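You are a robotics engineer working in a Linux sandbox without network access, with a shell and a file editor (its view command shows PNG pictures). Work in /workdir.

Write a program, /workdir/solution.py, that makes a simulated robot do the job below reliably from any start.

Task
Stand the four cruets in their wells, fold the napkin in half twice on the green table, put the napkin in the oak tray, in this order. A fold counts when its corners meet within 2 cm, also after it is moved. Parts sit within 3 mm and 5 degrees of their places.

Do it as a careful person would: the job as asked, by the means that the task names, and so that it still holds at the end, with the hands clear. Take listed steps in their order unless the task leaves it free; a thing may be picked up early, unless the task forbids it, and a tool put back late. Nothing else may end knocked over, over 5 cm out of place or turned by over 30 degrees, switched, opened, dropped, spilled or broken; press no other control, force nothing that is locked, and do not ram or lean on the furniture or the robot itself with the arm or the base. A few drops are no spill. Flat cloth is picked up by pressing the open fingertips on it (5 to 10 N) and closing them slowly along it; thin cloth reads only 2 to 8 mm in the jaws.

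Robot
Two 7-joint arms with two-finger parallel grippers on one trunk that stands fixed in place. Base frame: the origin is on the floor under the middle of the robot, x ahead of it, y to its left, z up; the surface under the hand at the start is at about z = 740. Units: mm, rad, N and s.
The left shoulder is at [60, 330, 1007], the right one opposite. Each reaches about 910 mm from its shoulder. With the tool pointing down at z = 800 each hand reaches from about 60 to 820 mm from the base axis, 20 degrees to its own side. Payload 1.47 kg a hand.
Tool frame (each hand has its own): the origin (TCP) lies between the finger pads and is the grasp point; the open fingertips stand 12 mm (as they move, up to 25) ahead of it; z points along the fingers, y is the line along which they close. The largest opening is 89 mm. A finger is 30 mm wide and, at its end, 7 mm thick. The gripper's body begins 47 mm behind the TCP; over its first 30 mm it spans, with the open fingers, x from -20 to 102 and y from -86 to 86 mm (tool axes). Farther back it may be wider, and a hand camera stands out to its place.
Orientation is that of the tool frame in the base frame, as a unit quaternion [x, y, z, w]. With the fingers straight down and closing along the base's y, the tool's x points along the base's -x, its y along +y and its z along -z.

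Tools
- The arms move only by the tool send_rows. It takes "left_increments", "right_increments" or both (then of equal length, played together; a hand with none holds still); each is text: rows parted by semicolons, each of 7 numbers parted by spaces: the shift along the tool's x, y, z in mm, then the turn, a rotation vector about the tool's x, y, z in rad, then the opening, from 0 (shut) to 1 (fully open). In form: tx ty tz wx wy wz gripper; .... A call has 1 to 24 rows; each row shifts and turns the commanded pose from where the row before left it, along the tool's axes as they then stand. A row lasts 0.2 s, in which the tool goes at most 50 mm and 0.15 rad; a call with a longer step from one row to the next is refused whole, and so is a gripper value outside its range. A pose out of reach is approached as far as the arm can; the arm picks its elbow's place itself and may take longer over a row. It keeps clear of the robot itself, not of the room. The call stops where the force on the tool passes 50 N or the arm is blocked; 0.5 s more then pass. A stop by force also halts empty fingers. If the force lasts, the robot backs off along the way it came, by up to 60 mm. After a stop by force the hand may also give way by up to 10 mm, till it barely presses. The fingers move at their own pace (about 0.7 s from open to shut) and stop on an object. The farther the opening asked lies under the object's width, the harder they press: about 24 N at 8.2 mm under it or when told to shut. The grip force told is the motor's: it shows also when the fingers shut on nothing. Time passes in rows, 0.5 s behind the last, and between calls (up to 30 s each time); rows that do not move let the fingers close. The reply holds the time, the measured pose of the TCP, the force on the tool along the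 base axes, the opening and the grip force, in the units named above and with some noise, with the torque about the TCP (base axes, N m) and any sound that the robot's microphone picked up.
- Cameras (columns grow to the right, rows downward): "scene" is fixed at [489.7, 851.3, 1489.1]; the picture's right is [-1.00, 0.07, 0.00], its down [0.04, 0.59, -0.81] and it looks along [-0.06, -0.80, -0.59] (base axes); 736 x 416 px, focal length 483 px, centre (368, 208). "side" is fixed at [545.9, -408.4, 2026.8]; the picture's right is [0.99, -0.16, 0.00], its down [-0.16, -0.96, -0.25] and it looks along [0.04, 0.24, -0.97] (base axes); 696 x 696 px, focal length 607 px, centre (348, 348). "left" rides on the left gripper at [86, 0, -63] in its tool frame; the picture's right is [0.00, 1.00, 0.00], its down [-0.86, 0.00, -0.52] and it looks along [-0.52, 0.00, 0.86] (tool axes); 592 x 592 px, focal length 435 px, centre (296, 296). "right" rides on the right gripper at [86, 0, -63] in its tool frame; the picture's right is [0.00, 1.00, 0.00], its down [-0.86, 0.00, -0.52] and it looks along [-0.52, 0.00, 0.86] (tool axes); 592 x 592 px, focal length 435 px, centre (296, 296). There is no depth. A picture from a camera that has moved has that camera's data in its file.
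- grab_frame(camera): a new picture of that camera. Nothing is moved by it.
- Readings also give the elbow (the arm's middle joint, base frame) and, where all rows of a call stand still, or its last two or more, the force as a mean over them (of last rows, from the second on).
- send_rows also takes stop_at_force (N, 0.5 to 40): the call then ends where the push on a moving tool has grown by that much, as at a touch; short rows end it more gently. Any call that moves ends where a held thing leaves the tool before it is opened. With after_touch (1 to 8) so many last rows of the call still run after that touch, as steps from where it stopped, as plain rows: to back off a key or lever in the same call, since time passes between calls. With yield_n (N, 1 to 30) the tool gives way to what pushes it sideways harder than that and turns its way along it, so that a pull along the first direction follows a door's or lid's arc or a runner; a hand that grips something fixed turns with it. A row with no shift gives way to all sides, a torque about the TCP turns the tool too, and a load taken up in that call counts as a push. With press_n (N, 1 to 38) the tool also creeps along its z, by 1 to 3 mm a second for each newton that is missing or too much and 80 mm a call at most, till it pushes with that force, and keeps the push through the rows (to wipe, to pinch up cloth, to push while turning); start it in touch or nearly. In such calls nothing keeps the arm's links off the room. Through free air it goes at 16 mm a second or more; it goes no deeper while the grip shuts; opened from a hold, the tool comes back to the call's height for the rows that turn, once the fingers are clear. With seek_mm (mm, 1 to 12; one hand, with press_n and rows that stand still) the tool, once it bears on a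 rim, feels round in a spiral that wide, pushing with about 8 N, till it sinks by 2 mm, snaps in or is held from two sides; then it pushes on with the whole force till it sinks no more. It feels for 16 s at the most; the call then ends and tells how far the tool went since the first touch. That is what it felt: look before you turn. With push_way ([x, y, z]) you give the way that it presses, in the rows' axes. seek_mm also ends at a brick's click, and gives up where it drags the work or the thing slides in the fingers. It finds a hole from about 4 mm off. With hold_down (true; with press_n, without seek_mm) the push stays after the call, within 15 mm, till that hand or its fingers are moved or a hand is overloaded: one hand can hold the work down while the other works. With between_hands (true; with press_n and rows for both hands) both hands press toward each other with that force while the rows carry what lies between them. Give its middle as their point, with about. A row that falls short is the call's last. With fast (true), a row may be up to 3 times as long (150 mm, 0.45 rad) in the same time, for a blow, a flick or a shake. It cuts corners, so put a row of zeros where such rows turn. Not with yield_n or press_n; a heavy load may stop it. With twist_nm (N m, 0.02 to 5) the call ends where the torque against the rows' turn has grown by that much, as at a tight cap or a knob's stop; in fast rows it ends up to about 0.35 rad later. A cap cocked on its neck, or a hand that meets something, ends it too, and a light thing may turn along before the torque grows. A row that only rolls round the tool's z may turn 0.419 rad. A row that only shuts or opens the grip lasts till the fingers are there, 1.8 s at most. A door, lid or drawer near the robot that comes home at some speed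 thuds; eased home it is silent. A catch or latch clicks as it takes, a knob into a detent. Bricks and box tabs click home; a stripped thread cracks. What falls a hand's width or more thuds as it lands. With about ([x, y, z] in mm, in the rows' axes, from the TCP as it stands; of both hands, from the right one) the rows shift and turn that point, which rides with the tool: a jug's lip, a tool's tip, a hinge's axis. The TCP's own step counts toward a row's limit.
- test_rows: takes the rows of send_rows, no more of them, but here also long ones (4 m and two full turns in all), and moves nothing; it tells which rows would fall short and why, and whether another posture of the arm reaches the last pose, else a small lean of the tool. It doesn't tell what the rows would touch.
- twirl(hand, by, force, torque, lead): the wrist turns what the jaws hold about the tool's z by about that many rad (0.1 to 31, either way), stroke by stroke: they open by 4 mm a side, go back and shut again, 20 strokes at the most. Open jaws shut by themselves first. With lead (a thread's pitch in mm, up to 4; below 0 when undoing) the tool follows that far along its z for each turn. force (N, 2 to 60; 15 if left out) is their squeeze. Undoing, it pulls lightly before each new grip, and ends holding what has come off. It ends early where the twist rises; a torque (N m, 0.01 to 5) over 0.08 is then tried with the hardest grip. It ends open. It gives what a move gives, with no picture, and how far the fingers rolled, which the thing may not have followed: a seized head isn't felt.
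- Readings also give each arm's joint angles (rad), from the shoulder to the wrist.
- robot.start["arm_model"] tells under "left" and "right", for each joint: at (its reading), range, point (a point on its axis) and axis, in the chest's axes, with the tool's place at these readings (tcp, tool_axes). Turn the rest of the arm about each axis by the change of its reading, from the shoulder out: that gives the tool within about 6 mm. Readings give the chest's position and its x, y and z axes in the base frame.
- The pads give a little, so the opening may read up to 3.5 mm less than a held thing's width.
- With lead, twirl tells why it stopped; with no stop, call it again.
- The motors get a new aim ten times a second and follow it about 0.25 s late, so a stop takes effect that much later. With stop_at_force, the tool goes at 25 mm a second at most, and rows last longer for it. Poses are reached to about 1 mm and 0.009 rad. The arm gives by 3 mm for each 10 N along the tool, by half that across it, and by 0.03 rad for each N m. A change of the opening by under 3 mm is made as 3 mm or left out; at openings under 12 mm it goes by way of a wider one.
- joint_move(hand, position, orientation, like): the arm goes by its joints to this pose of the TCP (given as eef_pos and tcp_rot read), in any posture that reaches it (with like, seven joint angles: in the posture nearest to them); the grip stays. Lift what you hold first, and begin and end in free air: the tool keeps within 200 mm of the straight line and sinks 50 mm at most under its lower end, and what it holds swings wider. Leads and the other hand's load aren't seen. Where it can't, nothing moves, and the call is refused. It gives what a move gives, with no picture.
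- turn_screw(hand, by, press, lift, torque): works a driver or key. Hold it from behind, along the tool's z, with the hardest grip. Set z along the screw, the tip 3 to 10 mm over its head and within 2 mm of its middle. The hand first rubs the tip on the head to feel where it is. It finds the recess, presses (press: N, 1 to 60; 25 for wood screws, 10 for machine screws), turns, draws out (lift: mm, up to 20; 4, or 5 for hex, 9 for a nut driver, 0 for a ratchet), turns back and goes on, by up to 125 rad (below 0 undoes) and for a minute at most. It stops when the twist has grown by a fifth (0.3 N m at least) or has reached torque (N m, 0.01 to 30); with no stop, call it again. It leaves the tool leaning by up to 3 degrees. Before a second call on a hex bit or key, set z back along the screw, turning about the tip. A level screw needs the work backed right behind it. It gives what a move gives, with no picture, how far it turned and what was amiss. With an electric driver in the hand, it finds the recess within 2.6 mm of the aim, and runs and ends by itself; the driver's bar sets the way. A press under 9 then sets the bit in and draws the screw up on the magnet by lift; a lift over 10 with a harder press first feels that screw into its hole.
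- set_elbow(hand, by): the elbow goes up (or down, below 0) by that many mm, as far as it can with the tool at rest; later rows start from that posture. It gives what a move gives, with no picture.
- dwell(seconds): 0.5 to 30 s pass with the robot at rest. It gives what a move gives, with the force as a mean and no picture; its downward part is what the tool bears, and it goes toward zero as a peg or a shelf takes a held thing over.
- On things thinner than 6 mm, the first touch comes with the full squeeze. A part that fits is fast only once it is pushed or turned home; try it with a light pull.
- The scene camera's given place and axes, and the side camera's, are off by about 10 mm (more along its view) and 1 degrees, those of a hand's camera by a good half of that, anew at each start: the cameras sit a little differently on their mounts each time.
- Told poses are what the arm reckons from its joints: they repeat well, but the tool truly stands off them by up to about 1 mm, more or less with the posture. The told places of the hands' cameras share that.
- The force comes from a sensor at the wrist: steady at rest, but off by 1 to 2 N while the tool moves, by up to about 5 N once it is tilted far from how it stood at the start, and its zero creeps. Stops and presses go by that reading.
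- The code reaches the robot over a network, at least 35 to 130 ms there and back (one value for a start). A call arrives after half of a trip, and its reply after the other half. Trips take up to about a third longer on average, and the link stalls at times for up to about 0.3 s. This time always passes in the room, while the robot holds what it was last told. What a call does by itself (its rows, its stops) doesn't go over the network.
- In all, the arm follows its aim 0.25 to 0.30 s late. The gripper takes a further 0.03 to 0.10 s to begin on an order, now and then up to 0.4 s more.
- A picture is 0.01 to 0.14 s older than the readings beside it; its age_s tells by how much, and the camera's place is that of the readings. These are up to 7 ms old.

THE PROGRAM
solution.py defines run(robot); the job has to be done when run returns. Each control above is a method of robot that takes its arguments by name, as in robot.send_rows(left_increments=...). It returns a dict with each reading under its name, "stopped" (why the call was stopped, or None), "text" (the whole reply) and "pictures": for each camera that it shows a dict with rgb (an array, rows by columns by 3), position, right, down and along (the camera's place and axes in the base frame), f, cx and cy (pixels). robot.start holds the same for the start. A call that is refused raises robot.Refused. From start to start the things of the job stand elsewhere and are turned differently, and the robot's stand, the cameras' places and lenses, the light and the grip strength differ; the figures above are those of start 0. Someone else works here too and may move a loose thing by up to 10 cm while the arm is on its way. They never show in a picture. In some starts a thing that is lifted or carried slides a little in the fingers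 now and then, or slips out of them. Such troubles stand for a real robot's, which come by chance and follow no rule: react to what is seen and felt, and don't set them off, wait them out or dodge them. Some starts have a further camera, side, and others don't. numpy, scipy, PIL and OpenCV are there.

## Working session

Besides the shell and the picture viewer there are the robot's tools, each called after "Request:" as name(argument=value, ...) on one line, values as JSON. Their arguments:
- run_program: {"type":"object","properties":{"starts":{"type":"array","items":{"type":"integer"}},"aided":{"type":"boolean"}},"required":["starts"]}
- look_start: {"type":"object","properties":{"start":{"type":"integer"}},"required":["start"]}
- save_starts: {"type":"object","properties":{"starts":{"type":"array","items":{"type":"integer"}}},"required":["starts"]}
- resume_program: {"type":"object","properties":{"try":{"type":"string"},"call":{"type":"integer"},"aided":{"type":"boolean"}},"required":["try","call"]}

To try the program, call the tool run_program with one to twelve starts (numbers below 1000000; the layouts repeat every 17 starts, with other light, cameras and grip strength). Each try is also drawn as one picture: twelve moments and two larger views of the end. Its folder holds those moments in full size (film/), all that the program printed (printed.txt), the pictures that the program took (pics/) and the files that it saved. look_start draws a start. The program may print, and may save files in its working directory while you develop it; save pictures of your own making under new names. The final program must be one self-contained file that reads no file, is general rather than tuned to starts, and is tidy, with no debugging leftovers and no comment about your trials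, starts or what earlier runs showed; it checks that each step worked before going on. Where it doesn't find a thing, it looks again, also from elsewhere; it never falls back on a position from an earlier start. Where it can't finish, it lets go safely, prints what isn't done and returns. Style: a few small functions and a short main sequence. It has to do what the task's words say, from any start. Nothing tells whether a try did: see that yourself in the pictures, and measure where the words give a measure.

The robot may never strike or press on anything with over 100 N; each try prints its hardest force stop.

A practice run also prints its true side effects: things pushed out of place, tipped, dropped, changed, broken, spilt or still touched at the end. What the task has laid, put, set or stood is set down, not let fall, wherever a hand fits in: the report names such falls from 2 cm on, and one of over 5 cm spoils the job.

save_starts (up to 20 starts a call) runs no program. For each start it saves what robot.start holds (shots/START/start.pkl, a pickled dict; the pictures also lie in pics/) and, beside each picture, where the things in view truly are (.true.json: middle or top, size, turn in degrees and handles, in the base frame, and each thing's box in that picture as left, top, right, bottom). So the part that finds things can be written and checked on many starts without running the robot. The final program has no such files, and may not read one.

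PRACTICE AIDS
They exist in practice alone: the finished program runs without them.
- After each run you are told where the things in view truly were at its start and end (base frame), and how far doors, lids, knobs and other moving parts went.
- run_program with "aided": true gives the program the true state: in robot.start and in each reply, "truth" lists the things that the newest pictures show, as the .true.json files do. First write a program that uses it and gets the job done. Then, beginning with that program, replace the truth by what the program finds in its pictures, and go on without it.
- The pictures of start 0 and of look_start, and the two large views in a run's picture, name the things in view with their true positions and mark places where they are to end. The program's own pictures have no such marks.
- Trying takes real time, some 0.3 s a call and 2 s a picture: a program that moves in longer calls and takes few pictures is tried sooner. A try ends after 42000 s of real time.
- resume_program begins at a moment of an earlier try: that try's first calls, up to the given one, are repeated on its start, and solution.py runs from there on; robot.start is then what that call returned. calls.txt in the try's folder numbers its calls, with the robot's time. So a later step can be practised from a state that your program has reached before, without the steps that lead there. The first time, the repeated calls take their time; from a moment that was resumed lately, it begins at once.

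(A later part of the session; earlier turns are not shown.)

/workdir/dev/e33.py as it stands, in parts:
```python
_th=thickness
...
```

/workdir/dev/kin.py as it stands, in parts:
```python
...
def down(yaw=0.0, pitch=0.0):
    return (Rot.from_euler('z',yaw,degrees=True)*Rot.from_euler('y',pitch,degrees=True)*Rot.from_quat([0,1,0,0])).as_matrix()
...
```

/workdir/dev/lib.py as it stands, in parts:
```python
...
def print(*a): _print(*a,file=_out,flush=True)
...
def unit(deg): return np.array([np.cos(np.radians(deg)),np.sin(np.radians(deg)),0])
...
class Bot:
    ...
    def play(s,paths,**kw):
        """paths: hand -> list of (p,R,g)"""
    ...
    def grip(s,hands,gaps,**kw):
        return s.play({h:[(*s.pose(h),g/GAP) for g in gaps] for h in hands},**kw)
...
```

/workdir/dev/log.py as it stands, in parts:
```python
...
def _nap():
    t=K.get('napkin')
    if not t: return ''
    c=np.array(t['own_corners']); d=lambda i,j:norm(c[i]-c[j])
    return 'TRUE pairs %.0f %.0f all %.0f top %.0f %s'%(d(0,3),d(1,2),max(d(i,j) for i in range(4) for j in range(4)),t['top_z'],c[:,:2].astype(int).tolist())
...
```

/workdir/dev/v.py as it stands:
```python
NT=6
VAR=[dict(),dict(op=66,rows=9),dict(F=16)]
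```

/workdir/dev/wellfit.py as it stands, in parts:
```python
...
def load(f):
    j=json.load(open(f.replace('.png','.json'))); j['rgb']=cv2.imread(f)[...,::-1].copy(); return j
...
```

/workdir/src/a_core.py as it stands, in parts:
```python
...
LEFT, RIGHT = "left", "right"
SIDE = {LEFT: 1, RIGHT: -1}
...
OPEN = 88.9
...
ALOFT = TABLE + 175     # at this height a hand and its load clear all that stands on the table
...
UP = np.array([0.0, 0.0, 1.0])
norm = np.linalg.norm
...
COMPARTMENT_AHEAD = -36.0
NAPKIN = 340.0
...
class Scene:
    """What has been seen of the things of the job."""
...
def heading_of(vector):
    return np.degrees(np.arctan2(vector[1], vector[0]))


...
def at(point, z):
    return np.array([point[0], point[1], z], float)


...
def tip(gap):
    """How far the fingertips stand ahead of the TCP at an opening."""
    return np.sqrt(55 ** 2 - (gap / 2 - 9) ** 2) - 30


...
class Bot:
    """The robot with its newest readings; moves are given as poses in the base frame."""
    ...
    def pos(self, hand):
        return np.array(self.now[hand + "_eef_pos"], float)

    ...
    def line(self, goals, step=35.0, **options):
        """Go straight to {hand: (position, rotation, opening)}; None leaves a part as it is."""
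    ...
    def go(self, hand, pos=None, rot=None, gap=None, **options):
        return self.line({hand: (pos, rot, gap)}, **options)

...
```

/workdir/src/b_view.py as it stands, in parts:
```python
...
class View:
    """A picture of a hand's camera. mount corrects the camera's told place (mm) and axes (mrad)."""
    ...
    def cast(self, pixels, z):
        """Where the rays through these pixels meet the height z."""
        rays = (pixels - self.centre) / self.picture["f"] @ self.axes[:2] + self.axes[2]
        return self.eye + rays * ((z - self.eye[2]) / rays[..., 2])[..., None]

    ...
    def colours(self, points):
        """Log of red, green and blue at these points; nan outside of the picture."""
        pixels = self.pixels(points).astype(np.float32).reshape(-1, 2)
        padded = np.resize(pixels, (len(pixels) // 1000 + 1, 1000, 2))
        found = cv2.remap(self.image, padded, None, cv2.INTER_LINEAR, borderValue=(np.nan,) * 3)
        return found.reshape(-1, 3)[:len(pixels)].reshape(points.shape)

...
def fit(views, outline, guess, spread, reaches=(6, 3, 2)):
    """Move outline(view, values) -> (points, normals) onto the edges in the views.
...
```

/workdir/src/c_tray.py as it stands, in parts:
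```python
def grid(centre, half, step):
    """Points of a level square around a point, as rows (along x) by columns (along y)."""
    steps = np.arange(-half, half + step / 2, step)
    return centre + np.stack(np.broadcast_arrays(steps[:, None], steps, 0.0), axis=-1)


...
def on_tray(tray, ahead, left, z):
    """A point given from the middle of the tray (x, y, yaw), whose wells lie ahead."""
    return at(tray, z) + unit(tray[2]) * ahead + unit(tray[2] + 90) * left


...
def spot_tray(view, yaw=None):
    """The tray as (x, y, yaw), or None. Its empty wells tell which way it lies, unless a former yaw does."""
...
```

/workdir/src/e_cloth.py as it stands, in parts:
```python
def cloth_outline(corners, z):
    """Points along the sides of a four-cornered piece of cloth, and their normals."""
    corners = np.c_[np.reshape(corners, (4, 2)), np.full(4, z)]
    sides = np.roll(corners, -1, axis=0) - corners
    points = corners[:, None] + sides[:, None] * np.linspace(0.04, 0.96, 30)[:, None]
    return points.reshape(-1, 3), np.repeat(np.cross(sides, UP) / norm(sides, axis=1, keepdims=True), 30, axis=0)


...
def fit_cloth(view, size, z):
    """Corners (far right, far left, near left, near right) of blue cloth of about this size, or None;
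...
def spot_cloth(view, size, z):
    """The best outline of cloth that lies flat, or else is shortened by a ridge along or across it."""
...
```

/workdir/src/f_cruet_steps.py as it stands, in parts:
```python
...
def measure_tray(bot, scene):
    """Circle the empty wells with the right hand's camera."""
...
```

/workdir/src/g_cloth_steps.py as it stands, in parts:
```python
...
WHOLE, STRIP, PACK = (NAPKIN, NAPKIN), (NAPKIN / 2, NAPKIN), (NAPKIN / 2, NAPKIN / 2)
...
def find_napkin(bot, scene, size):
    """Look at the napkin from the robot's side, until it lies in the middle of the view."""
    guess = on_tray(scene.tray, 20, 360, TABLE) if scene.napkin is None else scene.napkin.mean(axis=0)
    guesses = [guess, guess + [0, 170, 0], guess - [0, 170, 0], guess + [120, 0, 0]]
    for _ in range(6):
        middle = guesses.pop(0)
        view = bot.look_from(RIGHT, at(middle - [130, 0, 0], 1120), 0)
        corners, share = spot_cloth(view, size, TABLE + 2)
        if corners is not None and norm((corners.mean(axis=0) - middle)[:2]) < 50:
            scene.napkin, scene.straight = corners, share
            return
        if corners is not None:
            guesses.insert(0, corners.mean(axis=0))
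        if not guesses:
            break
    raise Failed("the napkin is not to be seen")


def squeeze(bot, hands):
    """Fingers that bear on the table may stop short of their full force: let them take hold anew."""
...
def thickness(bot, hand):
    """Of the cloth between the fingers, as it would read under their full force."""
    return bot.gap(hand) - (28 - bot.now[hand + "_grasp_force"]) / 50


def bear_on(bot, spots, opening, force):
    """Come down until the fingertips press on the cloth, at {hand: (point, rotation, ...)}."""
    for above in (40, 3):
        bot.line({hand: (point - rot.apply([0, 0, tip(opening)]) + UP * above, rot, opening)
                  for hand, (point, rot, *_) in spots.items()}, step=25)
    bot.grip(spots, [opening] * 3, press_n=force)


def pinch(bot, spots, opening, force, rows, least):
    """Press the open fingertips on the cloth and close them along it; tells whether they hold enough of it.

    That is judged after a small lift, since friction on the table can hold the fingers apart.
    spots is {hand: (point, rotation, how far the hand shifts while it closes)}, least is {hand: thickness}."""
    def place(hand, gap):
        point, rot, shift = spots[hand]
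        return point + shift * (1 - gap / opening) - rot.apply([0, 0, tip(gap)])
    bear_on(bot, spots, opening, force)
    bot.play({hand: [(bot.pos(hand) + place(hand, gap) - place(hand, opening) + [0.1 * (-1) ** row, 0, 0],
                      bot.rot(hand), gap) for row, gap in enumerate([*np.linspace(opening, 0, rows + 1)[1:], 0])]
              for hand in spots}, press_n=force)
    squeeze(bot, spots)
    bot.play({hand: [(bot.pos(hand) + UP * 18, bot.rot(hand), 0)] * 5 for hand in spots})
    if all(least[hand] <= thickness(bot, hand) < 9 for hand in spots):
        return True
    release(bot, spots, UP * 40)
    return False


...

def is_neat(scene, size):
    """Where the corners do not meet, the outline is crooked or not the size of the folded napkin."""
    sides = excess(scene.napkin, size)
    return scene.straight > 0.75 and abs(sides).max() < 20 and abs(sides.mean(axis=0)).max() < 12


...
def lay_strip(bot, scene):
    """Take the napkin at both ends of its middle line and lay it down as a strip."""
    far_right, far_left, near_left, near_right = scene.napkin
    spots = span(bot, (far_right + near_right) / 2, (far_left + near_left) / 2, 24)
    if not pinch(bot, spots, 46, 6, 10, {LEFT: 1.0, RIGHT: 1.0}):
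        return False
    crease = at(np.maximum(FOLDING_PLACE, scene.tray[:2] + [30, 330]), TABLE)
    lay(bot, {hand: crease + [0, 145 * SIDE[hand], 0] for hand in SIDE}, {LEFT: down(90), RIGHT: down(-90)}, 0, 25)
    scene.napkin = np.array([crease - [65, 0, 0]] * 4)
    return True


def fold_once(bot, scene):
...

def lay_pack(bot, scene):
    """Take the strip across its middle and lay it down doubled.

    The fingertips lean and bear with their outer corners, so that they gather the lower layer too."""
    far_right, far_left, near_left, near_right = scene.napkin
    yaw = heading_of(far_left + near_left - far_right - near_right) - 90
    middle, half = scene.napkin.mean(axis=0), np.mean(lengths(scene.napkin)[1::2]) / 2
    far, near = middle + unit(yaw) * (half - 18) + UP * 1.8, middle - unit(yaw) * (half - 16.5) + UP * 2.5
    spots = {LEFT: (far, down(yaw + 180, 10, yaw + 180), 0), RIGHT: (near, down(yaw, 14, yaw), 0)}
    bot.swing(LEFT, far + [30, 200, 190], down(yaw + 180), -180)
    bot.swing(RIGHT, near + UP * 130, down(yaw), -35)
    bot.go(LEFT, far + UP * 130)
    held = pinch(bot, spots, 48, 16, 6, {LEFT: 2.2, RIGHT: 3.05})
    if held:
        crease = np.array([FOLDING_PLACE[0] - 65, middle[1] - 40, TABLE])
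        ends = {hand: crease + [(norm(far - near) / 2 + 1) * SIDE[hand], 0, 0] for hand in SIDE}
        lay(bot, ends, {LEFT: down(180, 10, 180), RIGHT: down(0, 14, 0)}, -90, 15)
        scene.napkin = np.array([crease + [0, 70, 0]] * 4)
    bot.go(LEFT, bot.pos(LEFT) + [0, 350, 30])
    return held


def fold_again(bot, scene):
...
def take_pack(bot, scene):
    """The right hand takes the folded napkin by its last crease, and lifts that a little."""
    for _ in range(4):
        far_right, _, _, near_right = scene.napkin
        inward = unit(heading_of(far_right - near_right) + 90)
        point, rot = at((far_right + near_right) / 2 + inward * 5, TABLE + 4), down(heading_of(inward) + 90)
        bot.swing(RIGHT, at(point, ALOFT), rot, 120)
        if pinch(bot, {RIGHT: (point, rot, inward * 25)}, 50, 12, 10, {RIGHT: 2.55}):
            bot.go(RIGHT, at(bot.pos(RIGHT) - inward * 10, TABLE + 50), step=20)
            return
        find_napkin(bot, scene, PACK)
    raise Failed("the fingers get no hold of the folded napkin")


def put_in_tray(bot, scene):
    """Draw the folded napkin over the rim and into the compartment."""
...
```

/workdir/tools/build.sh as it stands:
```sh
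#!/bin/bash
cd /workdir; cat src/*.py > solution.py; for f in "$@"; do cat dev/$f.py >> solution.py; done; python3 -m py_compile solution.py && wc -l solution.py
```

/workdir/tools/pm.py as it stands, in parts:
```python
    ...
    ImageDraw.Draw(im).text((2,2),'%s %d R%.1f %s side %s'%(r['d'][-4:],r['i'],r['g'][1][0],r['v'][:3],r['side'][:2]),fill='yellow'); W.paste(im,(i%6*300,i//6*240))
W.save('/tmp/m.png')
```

```bash
cd /workdir && nproc && cat > tools/ce.py <<'EOF'
"""evaluate the cloth finder on the collected views: ce.py [patch.py]"""
import sys,pickle,json,glob,numpy as np
from PIL import Image
from multiprocessing import Pool
src=''.join(open(f).read() for f in sorted(glob.glob('src/*.py')))+''.join(open(f).read() for f in sys.argv[1:])
exec(src)
cv2.setNumThreads(1)
O=[o for o in pickle.load(open('/tmp/cs.pkl','rb')) if not o['amb']]
def view(o):
    p=json.load(open(o['f'])); p['rgb']=np.asarray(Image.open(o['f'][:-4]+'png').convert('RGB')); p['position']=np.array(p['position'])
    return View(p,np.array(o['mount']))
def one(o):
    c=np.array(o['c']); span=max(norm(a-b) for a in c for b in c)
    size=WHOLE if span>400 else STRIP if span>200 else PACK
    r,share=spot_cloth(view(o),size,742)
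    if r is None: return size,999,0,None
    return size,max(norm((r-p)[:,:2],axis=1).min() for p in c),share,r
if __name__=='__main__':
    with Pool() as p: R=p.map(one,O)
    for s in (WHOLE,STRIP,PACK):
        e=[r[1] for r in R if r[0]==s]; print(s,len(e),np.percentile(e,[50,90,97,100]).round(1))
    for o,r in zip(O,R):
        if r[1]>25: print(o['f'][5:-5],r[0],round(r[1]),round(r[2],2),'top',o['top'])
    pickle.dump(R,open('/tmp/ce.pkl','wb'))
EOF
time OMP_NUM_THREADS=1 OPENBLAS_NUM_THREADS=1 python3 tools/ce.py
```

```text
2
(340.0, 340.0) 55 [ 9.7 11.6 12.2 12.5]
(170.0, 340.0) 307 [ 7.6 22.5 61.6 91.7]
(170.0, 170.0) 37 [17.8 78.3 91.2 91.7]
047_start3578/pics/139_right (170.0, 170.0) 27 0.9 top 759.0
047_start3584/pics/107_right (170.0, 340.0) 29 0.88 top 770.0
047_start3586/pics/082_right (170.0, 340.0) 31 0.88 top 754.0
047_start3586/pics/131_right (170.0, 340.0) 28 0.8 top 772.0
047_start3586/pics/250_right (170.0, 170.0) 29 0.86 top 761.0
047_start3596/pics/108_right (170.0, 340.0) 27 0.92 top 769.0
048_start3578/pics/141_right (170.0, 170.0) 28 0.93 top 759.0
048_start3578/pics/160_right (170.0, 170.0) 27 0.82 top 761.0
048_start3578/pics/182_right (170.0, 170.0) 26 0.88 top 764.0
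048_start3578/pics/198_right (170.0, 170.0) 26 0.81 top 764.0
048_start3578/pics/215_right (170.0, 170.0) 26 0.79 top 764.0
049_start3578/pics/142_right (170.0, 170.0) 28 0.91 top 759.0
050_start3578/pics/142_right (170.0, 170.0) 28 0.91 top 759.0
057_start3611/pics/281_right (170.0, 170.0) 90 0.98 top 773.0
057_start3611/pics/301_right (170.0, 170.0) 92 0.82 top 771.0
057_start3611/pics/319_right (170.0, 170.0) 91 0.79 top 770.0
057_start3611/pics/336_right (170.0, 170.0) 88 0.84 top 768.0
057_start3611/pics/351_right (170.0, 170.0) 72 0.56 top 769.0
058_start3521/pics/230_right (170.0, 170.0) 27 0.93 top 759.0
058_start3533/pics/112_right (170.0, 340.0) 69 0.61 top 745.0
058_start3533/pics/220_right (170.0, 340.0) 92 0.75 top 769.0
058_start3533/pics/252_right (170.0, 170.0) 60 0.67 top 759.0
058_start3535/pics/288_right (170.0, 340.0) 26 0.78 top 770.0
062_start3525/pics/188_right (170.0, 340.0) 40 0.76 top 772.0
062_start3525/pics/205_right (170.0, 340.0) 45 0.78 top 758.0
062_start3530/pics/188_right (170.0, 340.0) 65 0.57 top 773.0
062_start3533/pics/112_right (170.0, 340.0) 70 0.58 top 744.0
062_start3533/pics/147_right (170.0, 340.0) 29 0.8 top 773.0
062_start3535/pics/077_right (170.0, 340.0) 48 0.95 top 772.0
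062_start3535/pics/204_right (170.0, 340.0) 35 0.73 top 770.0
062_start3538/pics/206_right (170.0, 340.0) 34 0.82 top 770.0
063_start3516/pics/128_right (170.0, 340.0) 70 0.53 top 751.0
063_start3516/pics/130_right (170.0, 340.0) 71 0.54 top 751.0
063_start3516/pics/160_right (170.0, 340.0) 77 0.54 top 761.0
063_start3516/pics/190_right (170.0, 340.0) 83 0.72 top 770.0
063_start3516/pics/221_right (170.0, 340.0) 69 0.73 top 762.0
063_start3516/pics/239_right (170.0, 340.0) 63 0.83 top 760.0
063_start3516/pics/270_right (170.0, 340.0) 55 0.78 top 758.0
063_start3528/pics/301_right (170.0, 340.0) 31 0.77 top 759.0
063_start3533/pics/164_right (170.0, 340.0) 27 0.76 top 759.0
063_start3535/pics/164_right (170.0, 340.0) 26 0.77 top 762.0
real	1m37.512s
user	2m52.011s
sys	0m1.294s
```

```bash
cd /workdir && cat > /tmp/f.py <<'EOF'
import sys; sys.argv=sys.argv[:1]
exec(open('tools/ce.py').read().split("if __name__")[0])
ims=[]
for key in ('063_start3516/pics/128','062_start3533/pics/112','058_start3533/pics/112'):
    o=[o for o in O if key in o['f']][0]; v=view(o)
    f=1.3*v.image[...,2]-v.image[...,1]-0.3*np.median(v.image[...,2])
    c=np.array(o['c']); mid=np.array([c[:,0].mean()+80,c[:,1].mean(),742])
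    def F(p): 
        x=v.colours(np.array([p],float))[0]; return np.exp(x).round()-10,round(float(1.3*x[2]-x[1]-0.3*np.median(v.image[...,2])),2)
    print(key,'cloth',F(mid),'gap',F(mid-[0,190,0]),'left',F(mid+[0,190,0]),'near',F(mid-[110,0,0]),'far',F(mid+[110,0,0]),'tray',F(mid-[0,260,0]))
    for ridge in ((0,0),(25,0),(0,25)):
        r,s=fit_cloth(v,np.subtract(STRIP,ridge),742); print(ridge,r[:,:2].round().tolist(),round(s,2))
    ims.append(np.clip((np.clip(f,-.4,.3)+.4)/.7*255,0,255)[::-1,::-1])
Image.fromarray(np.hstack(ims).astype(np.uint8)).save('/tmp/m.png')
EOF
python3 /tmp/f.py
```

```text
063_start3516/pics/128 cloth (array([196., 231., 254.], dtype=float32), 0.24) gap (array([119., 154., 138.], dtype=float32), -0.13) left (array([210., 237., 231.], dtype=float32), 0.1) near (array([171., 211., 199.], dtype=float32), 0.02) far (array([197., 220., 217.], dtype=float32), 0.09) tray (array([187., 149., 100.], dtype=float32), -0.48)
(0, 0) [[589.0, -213.0], [596.0, 135.0], [435.0, 138.0], [418.0, -211.0]] 0.52
(25, 0) [[589.0, -213.0], [596.0, 141.0], [435.0, 137.0], [418.0, -211.0]] 0.52
(0, 25) [[589.0, -213.0], [595.0, 110.0], [433.0, 110.0], [418.0, -211.0]] 0.53
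062_start3533/pics/112 cloth (array([187., 236., 254.], dtype=float32), 0.24) gap (array([118., 157., 134.], dtype=float32), -0.16) left (array([183., 225., 216.], dtype=float32), 0.09) near (array([159., 207., 189.], dtype=float32), -0.0) far (array([182., 219., 210.], dtype=float32), 0.07) tray (array([146., 113.,  75.], dtype=float32), -0.55)
(0, 0) [[571.0, -222.0], [597.0, 135.0], [440.0, 136.0], [400.0, -207.0]] 0.43
(25, 0) [[572.0, -210.0], [597.0, 132.0], [440.0, 141.0], [399.0, -209.0]] 0.53
(0, 25) [[572.0, -210.0], [596.0, 109.0], [437.0, 111.0], [399.0, -209.0]] 0.58
058_start3533/pics/112 cloth (array([178., 227., 254.], dtype=float32), 0.28) gap (array([112., 152., 129.], dtype=float32), -0.18) left (array([186., 228., 220.], dtype=float32), 0.09) near (array([159., 207., 189.], dtype=float32), -0.0) far (array([177., 214., 203.], dtype=float32), 0.06) tray (array([153., 119.,  77.], dtype=float32), -0.55)
(0, 0) [[594.0, -210.0], [580.0, 137.0], [420.0, 138.0], [423.0, -209.0]] 0.57
(25, 0) [[594.0, -210.0], [580.0, 141.0], [420.0, 134.0], [423.0, -209.0]] 0.57
(0, 25) [[594.0, -210.0], [581.0, 109.0], [420.0, 109.0], [423.0, -209.0]] 0.61
```

View /tmp/m.png

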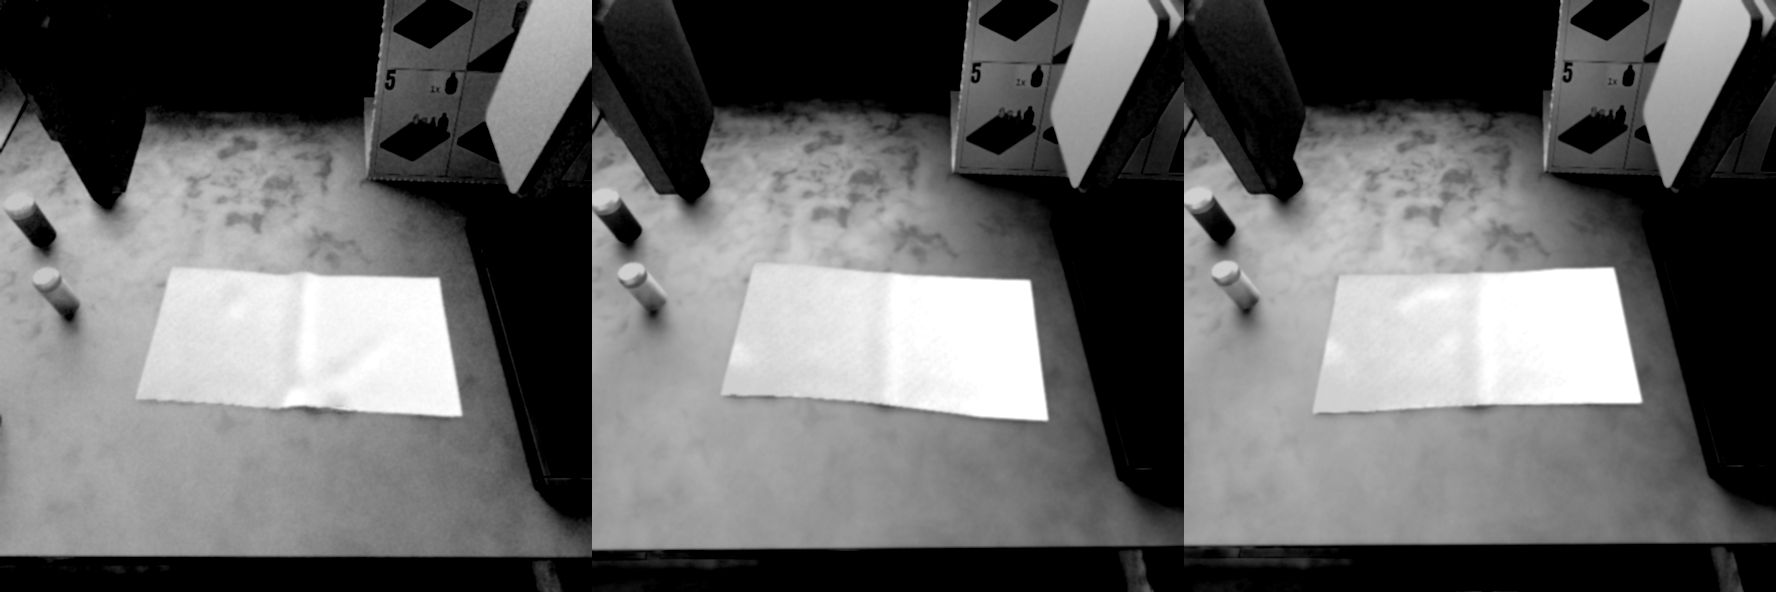

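```bash
cd /workdir && sed -n 62,125p src/c_tray.py; grep -n "spot_rectangle" src/*.py
```

```text
        points = middle + np.outer(np.linspace(-0.45, 0.45, 30) * TRAY_SIZE[1 - side % 2], along)
        parts.append((points, np.tile(out, (30, 1))))
    return np.concatenate(parts, axis=1)


def spot_tray(view, yaw=None):
    """The tray as (x, y, yaw), or None. Its empty wells tell which way it lies, unless a former yaw does."""
    def wood(colours):
        return np.clip((colours[..., 0] - colours[..., 1]) / 0.25 - 0.4, -1, 1)
    score, tray = spot_rectangle(view, wood, TRAY_SIZE, RIM, np.arange(-90, 90, 3) + (yaw or 0))
    if score < 0.8:
        return None
    tray = fit([view], tray_outline, tray, np.array([8, 8, 3]), (12, 6, 3))[0]
    if yaw is not None:
        return tray
    guesses = tray, tray + [0, 0, 180]
    matches = [darkest_inside(view, *rims(guess, count=16), 24, 2) for guess in guesses]
    choice = np.argmax([score for _, score in matches])
    return guesses[choice] + matches[choice][0] if matches[choice][1] > 0.06 else None


def calibrate(views, sightings, outline, guess):
    """Fit the values of an outline and the camera's place on its hand together; None if they do not fit.

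    sightings are (view, point as that view shows it, function of the values that gives the point)."""
    mount, count = views[0].mount, len(guess)
    start, spread = np.r_[guess, mount], np.r_[np.full(count, 15), 6, 6, 9, 8, 8, 8]
    pixels = [view.pixels(point) for view, point, _ in sightings]

    def misses(values):
        mount[:] = values[count:]
        parts = [view.cast(pixel, point[2]) - where(values) for (view, point, where), pixel in zip(sightings, pixels)]
        return np.r_[np.ravel(parts) / 2, (values - start) / spread]

    def mounted(view, values):
        mount[:] = values[count:]
        return outline(view, values)
    values, share = fit(views, mounted, least_squares(misses, start, loss="soft_l1").x, spread, (10, 6, 3, 2))
    mount[:] = (values if share > 0.65 else start)[count:]
    return values[:count] if share > 0.65 else None


def fit_tray(views, tray):
    """The tray's exact place from several views of its empty wells; this also calibrates the camera."""
    sightings = [(view, well_of(tray, cruet) + darkest_inside(view, *rims(tray, [cruet]), 28, 1)[0],
                  lambda values, cruet=cruet: well_of(values, cruet))
                 for view in views if view.eye[2] > RIM + 180 for cruet in CRUETS]
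    return calibrate(views, sightings, lambda _, values: rims(values), tray)


def fit_well(view, tray, cruet):
    """The tray, shifted so that this cruet's well lies where the view shows it. None if it is not near."""
    shift, darkness = darkest_inside(view, *rims(tray, [cruet]), 16, 1)
    tray, share = fit([view], lambda _, values: rims(values, [cruet], 90), tray + shift, np.array([3, 3, 0.001]))
    return tray if darkness > 0.08 and share > 0.6 else None
src/c_tray.py:43:def spot_rectangle(view, feature, size, z, yaws):
src/c_tray.py:71:    score, tray = spot_rectangle(view, wood, TRAY_SIZE, RIM, np.arange(-90, 90, 3) + (yaw or 0))
src/e_cloth.py:26:    score, (*middle, yaw) = spot_rectangle(view, blue, size, z, np.arange(-45, 45, 3))
```

```bash
cd /workdir && cat > /tmp/p1.py <<'EOF'

SC=[]
def fit_cloth(view, size, z):
    def blue(colours):
        return 1.3 * colours[..., 2] - colours[..., 1]
    usual = np.median(blue(view.image))
    score, (*middle, yaw) = spot_rectangle(view, lambda colours: np.clip(blue(colours) - usual, -0.05, 0.45), size, z, np.arange(-45, 45, 3))
    SC.append(score)
    if score < 0.1:
        return None, 0.0
    guess = [middle + (unit(yaw) * size[0] * ahead + unit(yaw + 90) * size[1] * left)[:2] / 2
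             for ahead, left in ((1, -1), (1, 1), (-1, 1), (-1, -1))]
    corners, share = fit([view], lambda _, values: cloth_outline(values, z), np.ravel(guess), 12.0, (14, 8, 4, 3))
    return np.c_[corners.reshape(4, 2), np.full(4, z)], share
EOF
cat > /tmp/p2.py <<'EOF'

SC=[]
def spot_rectangle(view, feature, size, z, yaws):
    points, patch = grid(at(view.cast(view.centre, z), z), 450, 5.0), grid(np.zeros(3), 280, 5.0)
    values, best = np.nan_to_num(feature(view.colours(points))), (-np.inf,)
    def mean_over(mask):
        return cv2.filter2D(values, -1, mask / mask.sum(), borderType=cv2.BORDER_CONSTANT)
    for yaw in yaws:
        beyond = [patch @ unit(yaw + 90 * side) - size[side % 2] / 2 for side in range(4)]
        out = np.max(beyond, axis=0)
        borders = [mean_over((side == out) & (out > 5) & (out < 35)) for side in beyond]
        score = mean_over(out < 0) - (np.mean(borders, axis=0) + np.max(borders, axis=0)) / 2
        best = max(best, (score.max(), *points.reshape(-1, 3)[score.argmax()][:2], yaw))
    SC.append(best[0])
    return best[0], np.array(best[1:])
EOF
cp /tmp/ce.pkl /tmp/ce0.pkl
sed -i 's/    return size,max(norm((r-p)\[:,:2\],axis=1).min() for p in c),share,r/    return size,max(norm((r-p)[:,:2],axis=1).min() for p in c),share,r,globals().get("SC",[0]*3)[-3]/; s/return size,999,0,None/return size,999,0,None,0/' tools/ce.py
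cat > /tmp/cmp.py <<'EOF'
import pickle,numpy as np,sys
O=[o for o in pickle.load(open('/tmp/cs.pkl','rb')) if not o['amb']]
A=pickle.load(open('/tmp/ce0.pkl','rb')); B=pickle.load(open('/tmp/ce.pkl','rb'))
for o,a,b in zip(O,A,B):
    if abs(a[1]-b[1])>6: print(o['f'][5:-11],round(a[1]),'->',round(b[1]),round(a[2],2),round(b[2],2),'top',o['top'])
print('scores',np.percentile([b[4] for b in B],[0,1,5,50]).round(2),'mean share',np.mean([a[2] for a in A]),np.mean([b[2] for b in B]))
EOF
export OMP_NUM_THREADS=1 OPENBLAS_NUM_THREADS=1; time python3 tools/ce.py /tmp/p1.py | head -3; python3 /tmp/cmp.py; time python3 tools/ce.py /tmp/p2.py | head -3; python3 /tmp/cmp.py
```

```text
(340.0, 340.0) 55 [ 9.4 11.4 12.  12.5]
(170.0, 340.0) 307 [ 7.5 20.5 27.7 64.4]
(170.0, 170.0) 37 [17.8 78.3 91.2 91.7]
047_start3584/pics/107 18 -> 8 0.88 0.86 top 744.0
058_start3521/pics/155 11 -> 3 0.81 0.75 top 753.0
058_start3533/pics/112 69 -> 5 0.61 0.87 top 745.0
058_start3533/pics/220 92 -> 25 0.75 0.48 top 769.0
062_start3533/pics/112 70 -> 8 0.58 0.82 top 744.0
062_start3538/pics/092 18 -> 24 0.77 0.7 top 769.0
062_start3538/pics/206 20 -> 14 0.82 0.74 top 763.0
063_start3516/pics/128 70 -> 9 0.53 0.84 top 751.0
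063_start3516/pics/130 71 -> 9 0.54 0.84 top 751.0
063_start3516/pics/160 77 -> 14 0.54 0.87 top 761.0
063_start3516/pics/190 83 -> 21 0.72 0.71 top 770.0
063_start3516/pics/221 69 -> 9 0.73 0.82 top 762.0
063_start3516/pics/239 63 -> 5 0.83 0.82 top 760.0
063_start3516/pics/270 55 -> 8 0.78 0.78 top 758.0
scores [0.23 0.24 0.25 0.37] mean share 0.8729741019214703 0.8752923976608187
(340.0, 340.0) 55 [ 9.7 11.6 12.1 12.5]
(170.0, 340.0) 307 [ 7.7 20.3 28.9 78.3]
(170.0, 170.0) 37 [17.7 88.  91.1 91.7]
047_start3584/pics/107 18 -> 8 0.88 0.86 top 744.0
047_start3586/pics/202 13 -> 19 0.79 0.77 top 772.0
057_start3611/pics/351 72 -> 88 0.56 0.5 top 769.0
058_start3523/pics/160 5 -> 14 0.82 0.8 top 745.0
058_start3533/pics/112 69 -> 5 0.61 0.87 top 745.0
058_start3533/pics/220 92 -> 7 0.75 0.54 top 769.0
058_start3533/pics/252 60 -> 82 0.67 0.68 top 759.0
062_start3518/pics/112 12 -> 18 0.89 0.88 top 770.0
062_start3523/pics/205 5 -> 11 0.88 0.88 top 746.0
062_start3525/pics/205 45 -> 36 0.78 0.73 top 758.0
062_start3528/pics/089 4 -> 33 0.98 0.69 top 768.0
062_start3528/pics/158 6 -> 13 0.91 0.88 top 749.0
062_start3530/pics/188 65 -> 78 0.57 0.6 top 773.0
062_start3533/pics/112 70 -> 8 0.58 0.82 top 744.0
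062_start3538/pics/206 20 -> 11 0.82 0.76 top 763.0
062_start3538/pics/223 14 -> 26 0.79 0.78 top 754.0
063_start3516/pics/128 70 -> 9 0.53 0.84 top 751.0
063_start3516/pics/130 71 -> 9 0.54 0.84 top 751.0
063_start3516/pics/160 77 -> 13 0.54 0.88 top 761.0
063_start3516/pics/190 83 -> 17 0.72 0.71 top 770.0
063_start3516/pics/221 69 -> 9 0.73 0.82 top 762.0
063_start3516/pics/239 63 -> 5 0.83 0.82 top 760.0
063_start3516/pics/270 55 -> 8 0.78 0.76 top 758.0
063_start3528/pics/301 31 -> 39 0.77 0.76 top 759.0
063_start3530/pics/188 14 -> 7 0.81 0.79 top 755.0
063_start3533/pics/231 6 -> 19 0.89 0.89 top 753.0
scores [0.17 0.2  0.21 0.33] mean share 0.8729741019214703 0.8754385964912279
real	1m40.035s
user	2m54.920s
sys	0m0.997s

real	5m2.258s
user	8m30.396s
sys	0m1.391s
```

```bash
cd /workdir && python3 - <<'EOF'
import re
s=open('src/e_cloth.py').read()
old=s[s.index("    def blue(colours):"):s.index("    guess = [middle")]
new='''    def blue(colours):
        return 1.3 * colours[..., 2] - colours[..., 1]
    usual = np.median(blue(view.image))
    score, (*middle, yaw) = spot_rectangle(view, lambda colours: np.clip(blue(colours) - usual, -0.05, 0.45),
                                           size, z, np.arange(-45, 45, 3))
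    if score < 0.13:
        return None, 0.0
'''
open('src/e_cloth.py','w').write(s.replace(old,new))
EOF
cat > /tmp/t.py <<'EOF'
import sys; sys.argv=sys.argv[:1]
exec(open('tools/ce.py').read().split("if __name__")[0])
_s=spot_rectangle; SC=[]
def spot_rectangle(*a):
    r=_s(*a); SC.append(r[0]); return r
for d in sorted(glob.glob('runs/042*')+glob.glob('runs/045*')+glob.glob('runs/051*')):
    if 'lies in the tray' not in open(d+'/printed.txt').read(): continue
    fs=sorted(glob.glob(d+'/pics/*_right.json'),key=lambda f:int(f.split('/')[-1].split('_')[0]))
    v=view(dict(f=fs[-1],mount=[0]*6)); r,s=spot_cloth(v,PACK,752); a=SC[-3]
    tr=spot_tray(v,0)
    v=view(dict(f=fs[4],mount=[0]*6)); fit_cloth(v,PACK,752)
    print(d[5:],'%.2f %.2f'%(a,s),None if r is None or tr is None else (r.mean(0)-on_tray(tr,COMPARTMENT_AHEAD,0,752))[:2].round(),'| empty %.2f'%SC[-1])
EOF
OMP_NUM_THREADS=1 python3 /tmp/t.py
```

```text
Traceback (most recent call last):
  File "/tmp/t.py", line 9, in <module>
    v=view(dict(f=fs[-1],mount=[0]*6)); r,s=spot_cloth(v,PACK,752); a=SC[-3]
                  ~~^^^^
IndexError: list index out of range
```

```bash
cd /workdir && for d in runs/042* runs/045* runs/051*; do echo -n "${d: -4}:$(ls $d/pics 2>/dev/null | wc -l) "; done; df -h /workdir | tail -1; du -sh runs
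```

```text
3553:0 3554:0 3555:0 3556:0 3557:0 3558:0 3559:0 3560:0 3561:0 3562:0 3563:0 3564:0 3565:136 3566:156 3567:134 3568:114 3569:130 3570:126 3571:124 3572:134 3573:148 3574:148 3575:114 3576:140 3604:124 3605:138 3606:170 3607:124 3608:124 3609:114 3610:152 3611:132 3612:134 3613:142 3614:108 3615:124 /dev/vda        252G  3.7G   78G   5% /
2.1G	runs
```

```bash
cd /workdir && sed -i "s/glob.glob('runs\/042\*')+//" /tmp/t.py && OMP_NUM_THREADS=1 python3 /tmp/t.py
```

```text
045_start3565 0.50 0.96 [6. 0.] | empty 0.18
045_start3566 0.50 0.94 [ 4. -4.] | empty 0.21
045_start3567 0.50 0.97 [ 5. -4.] | empty 0.20
045_start3568 0.50 0.96 [ 4. -4.] | empty 0.21
045_start3569 0.50 0.94 [ 3. -0.] | empty 0.23
045_start3570 0.49 0.95 [ -1. -10.] | empty 0.21
045_start3571 0.50 1.00 [-1. -2.] | empty 0.22
045_start3573 0.50 0.94 [ 1. -6.] | empty 0.22
045_start3574 0.50 0.94 [ 5. -2.] | empty 0.21
045_start3575 0.50 0.94 [ 5. -5.] | empty 0.22
045_start3576 0.49 0.96 [ 2. -5.] | empty 0.21
051_start3604 0.49 0.93 [-2. -1.] | empty 0.21
051_start3606 0.50 0.93 [0. 0.] | empty 0.19
051_start3607 0.49 0.93 [1. 0.] | empty 0.23
051_start3608 0.49 0.94 [ 6. -6.] | empty 0.21
051_start3609 0.50 0.93 [-2. -1.] | empty 0.20
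051_start3612 0.48 0.95 [ 0. -5.] | empty 0.25
051_start3613 0.50 0.94 [ 5. -6.] | empty 0.24
051_start3614 0.49 0.96 [-3. -6.] | empty 0.24
051_start3615 0.50 0.95 [ 3. -1.] | empty 0.21
```

```bash
cd /workdir && cp -r src src_bak_063 && python3 - <<'EOF'
s=open('src/g_cloth_steps.py').read()
a=s.index("def pinch(bot"); b=s.index("def is_neat")
new='''def slide(bot, spots, opening, rows, force):
    """Open or close the fingers slowly, while their tips bear on the cloth."""
    def shift(hand, gap):
        (_, rot, drift), before = spots[hand], bot.asked[hand]
        return drift * (before - gap) + rot.apply([0, 0, tip(before) - tip(gap)])
    bot.play({hand: [(bot.pos(hand) + shift(hand, gap) + [0.1 * (-1) ** row, 0, 0], bot.rot(hand), gap)
                     for row, gap in enumerate([*np.linspace(bot.asked[hand], opening, rows + 1)[1:], opening])]
              for hand in spots}, press_n=force)


def pinch(bot, spots, opening, force, least):
    """Press the open fingertips on the cloth and close them along it; tells whether they hold enough of it.

    That is judged after a small lift, since friction on the table can hold the fingers apart. If they do not,
    they spread it out again. spots is {hand: (point, rotation, its drift for each mm that the fingers close)},
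    least is {hand: thickness}."""
    bear_on(bot, spots, opening, force)
    slide(bot, spots, 0, 10, force)
    squeeze(bot, spots)
    bot.play({hand: [(bot.pos(hand) + UP * 18, bot.rot(hand), 0)] * 5 for hand in spots})
    if all(least[hand] <= thickness(bot, hand) < 15 for hand in spots):
        return True
    bot.line({hand: (bot.pos(hand) - UP * 17, None, None) for hand in spots}, step=6)
    bot.grip(spots, [0, 0], press_n=6)
    slide(bot, spots, opening + 4, 8, 6)
    release(bot, spots, UP * 40, opening + 4)
    return False


def release(bot, hands, away, opening=24):
    """Open the fingers, draw them off the cloth and lift them."""
    for _ in range(2):
        if not bot.line({hand: (bot.pos(hand) + UP * 3, None, opening) for hand in hands}):
            break
    bot.line({hand: (bot.pos(hand) + away, None, opening) for hand in hands}, step=30)
    upright = {hand: down(heading_of(bot.rot(hand).apply([-1, 0, 0]))) for hand in hands}
    bot.line({hand: (at(bot.pos(hand), ALOFT), upright[hand], OPEN) for hand in hands})


def lay(bot, ends, rots, heading, lean, gathered):
    """Lift the cloth by its middle line so that it hangs doubled, draw it down on the table and let go."""
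    paths, hang = {hand: [] for hand in ends}, (NAPKIN - gathered) / 2
    ways = [-hang - 88, -hang + 12, -14, 0], [hang + 15, hang - 7, 15, 10]
    for t in np.linspace(0, 1, 13):
        ahead, height = (np.interp(t, [0, 0.4, 0.92, 1], way) for way in ways)
        trailing = Rot.from_rotvec(unit(heading + 90) * np.radians(lean * max(0, t - 0.3) / 0.7))
        for hand, end in ends.items():
            rot = trailing * rots[hand]
            paths[hand].append((end + unit(heading) * ahead + UP * height - rot.apply([0, 0, 25]), rot, 0))
    bot.line({hand: (bot.pos(hand) + UP * (hang + 11), None, None) for hand in ends}, step=30)
    bot.line({hand: (path[0][0] + UP * 14, path[0][1], None) for hand, path in paths.items()}, step=30)
    bot.play(paths)
    release(bot, ends, UP * 60 + unit(heading) * 35)


'''
s=s[:a]+new+s[b:]
s=s.replace("pinch(bot, spots, 46, 6, 10, {LEFT: 1.0, RIGHT: 1.0})","pinch(bot, spots, 46, 6, {LEFT: 1.0, RIGHT: 1.0})")
s=s.replace("""    lay(bot, {hand: crease + [0, 145 * SIDE[hand], 0] for hand in SIDE}, {LEFT: down(90), RIGHT: down(-90)}, 0, 25)
""","""    ends = {hand: crease + [0, 145 * SIDE[hand], 0] for hand in SIDE}
    lay(bot, ends, {LEFT: down(90), RIGHT: down(-90)}, 0, 25, 46)
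""")
s=s.replace("def lay_pack(bot, scene):","def lay_pack(bot, scene, opening):")
s=s.replace("""    far, near = middle + unit(yaw) * (half - 18) + UP * 1.8, middle - unit(yaw) * (half - 16.5) + UP * 2.5
""","""    far = middle + unit(yaw) * (half - 18) + unit(yaw + 90) + UP * 1.8
    near = middle - unit(yaw) * (half - 22) - unit(yaw + 90) + UP * 2.5
""")
s=s.replace("pinch(bot, spots, 48, 16, 6, {LEFT: 2.2, RIGHT: 3.05})","pinch(bot, spots, opening, 8, {LEFT: 2.2, RIGHT: 2.7})")
s=s.replace("RIGHT: down(0, 14, 0)}, -90, 15)","RIGHT: down(0, 14, 0)}, -90, 15, opening)")
s=s.replace("""    for _ in range(6):
        if lay_pack(bot, scene):""","""    for opening in OPENINGS:
        if lay_pack(bot, scene, opening):""")
s=s.replace("{RIGHT: (point, rot, inward * 25)}, 50, 12, 10, {RIGHT: 2.55})","{RIGHT: (point, rot, inward / 2)}, 50, 12, {RIGHT: 2.55})")
open('src/g_cloth_steps.py','w').write(s)
EOF
cat dev/e33.py | head -40; grep -n "for _n in" dev/log.py; cat tools/cl.sh
```

```text
_th=thickness
def _pinch2(bot,scene,inset,lean,F,take):
    far_right, far_left, near_left, near_right = scene.napkin
    yaw = heading_of(far_left + near_left - far_right - near_right) - 90
    middle, half = scene.napkin.mean(axis=0), np.mean(lengths(scene.napkin)[1::2]) / 2
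    far, near = middle + unit(yaw) * (half - 18) + UP * 1.8, middle - unit(yaw) * (half - inset) + UP * 2.5*lean/14
    spots = {LEFT: (far, down(yaw + 180, 10, yaw + 180), 0), RIGHT: (near, down(yaw, lean, yaw), 0)}
    c=np.array(K['napkin']['own_corners']); u=unit(yaw)
    pro=((c[2]-c[1])@u,(c[3]-c[0])@u); edge=(c[0]+c[1])@u/2
    bot.swing(LEFT, far + [30, 200, 190], down(yaw + 180), -180)
    bot.swing(RIGHT, near + UP * 130, down(yaw), -35)
    bot.go(LEFT, far + UP * 130)
    rec={}
    b0=globals()['bear_on']; r0=globals()['release']
    def bo(b,sp,o,f):
        b0(b,sp,o,f); rec['corner']=(b.pos(RIGHT)+b.rot(RIGHT).apply([15,0,tip(o)]))@u-edge
    def rl(b,h,a):
        rec['g']=[(b.gap(x),b.now[x+'_grasp_force']) for x in SIDE]; r0(b,h,a)
    globals()['bear_on']=bo; globals()['release']=rl
    t0=bot.now['time_s']
    held=pinch(bot, spots, 48, F, 6, {LEFT: 2.2, RIGHT: 2.9} if take else {LEFT:99,RIGHT:99})
    globals()['bear_on']=b0; globals()['release']=r0
    if held: rec['g']=[(bot.gap(x),bot.now[x+'_grasp_force']) for x in SIDE]
    print('PINCH inset',inset,'lean',lean,'F',F,'pro %.0f %.0f'%pro,'corner %.1f'%rec['corner'],rec['g'],'dt %.0f'%(bot.now['time_s']-t0))
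    if held:
        crease = np.array([FOLDING_PLACE[0] - 65, middle[1] - 40, TABLE])
        ends = {hand: crease + [(norm(far - near) / 2 + 1) * SIDE[hand], 0, 0] for hand in SIDE}
        lay(bot, ends, {LEFT: down(180, 10, 180), RIGHT: down(0, lean, 0)}, -90, 15)
        scene.napkin = np.array([crease + [0, 70, 0]] * 4)
    bot.go(LEFT, bot.pos(LEFT) + [0, 350, 30])
    return held

def _run(robot):
    k=[3516,3518,3521,3523,3527,3540,3525,3528,3530,3533,3535,3538].index(startno())
    bot,scene=Bot(robot),Scene(); measure_tray(bot,scene)
    P=[6,9][k%2]; print('V protrude',P)
    try:
        flatten(bot,scene,WHOLE)
61:for _n in('seen_in_well','look_around','carry','seat','find_cruet','lay','find_napkin','stand_cruets','fold_once','fold_again','put_in_tray','let_go','pinch','release','bear_on','lay_strip','lay_pack','take_pack'): _watch(_n)
#!/bin/bash
for d in $(ls -d runs/$1_* | sort); do echo "== ${d#*start} $(grep -E "^V |squeeze|smooth SM|spot_cloth|is_neat|Stopped|Error|  #|The cruets" $d/log.txt | sed -E "s/^[0-9]+ t[0-9]+ //; s/ top [0-9]+ \[\[.*//; s/TRUE pairs/T/; s/spot_cloth \[\[.*\]\] \[/[/; s/squeeze//; s/\('[lr]', ([0-9.]+), [0-9.]+\)/\1/g; s/\. / /g; s/is_neat True/ok/; s/smooth //" | cut -c1-${2:-100} | tr '\n' ';')"; done
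```

```bash
cd /workdir && cat > dev/e38.py <<'EOF'

from PIL import Image
_sl=slide; _th=thickness
def thickness(b,h):
    r=_th(b,h)
    if 'lay_strip' not in _stack: print('V',h[0],'%.1f@%d'%(b.gap(h),b.now[h+'_grasp_force']))
    return r
def _run(robot):
    bot,scene=Bot(robot),Scene(); measure_tray(bot,scene)
    try:
        fold_once(bot,scene); fold_again(bot,scene)
        c=np.array(K['napkin']['own_corners']); print('V corners',np.round(c[:,:2]-c[:,:2].mean(0)).astype(int).tolist())
        put_in_tray(bot,scene); print('V done',_nap())
    except Failed as e: print('Stopped',e)
EOF
echo "OPENINGS=(66,66,66,66)" > dev/v.py; tools/build.sh log e38 v
```

```text
1304 solution.py
```

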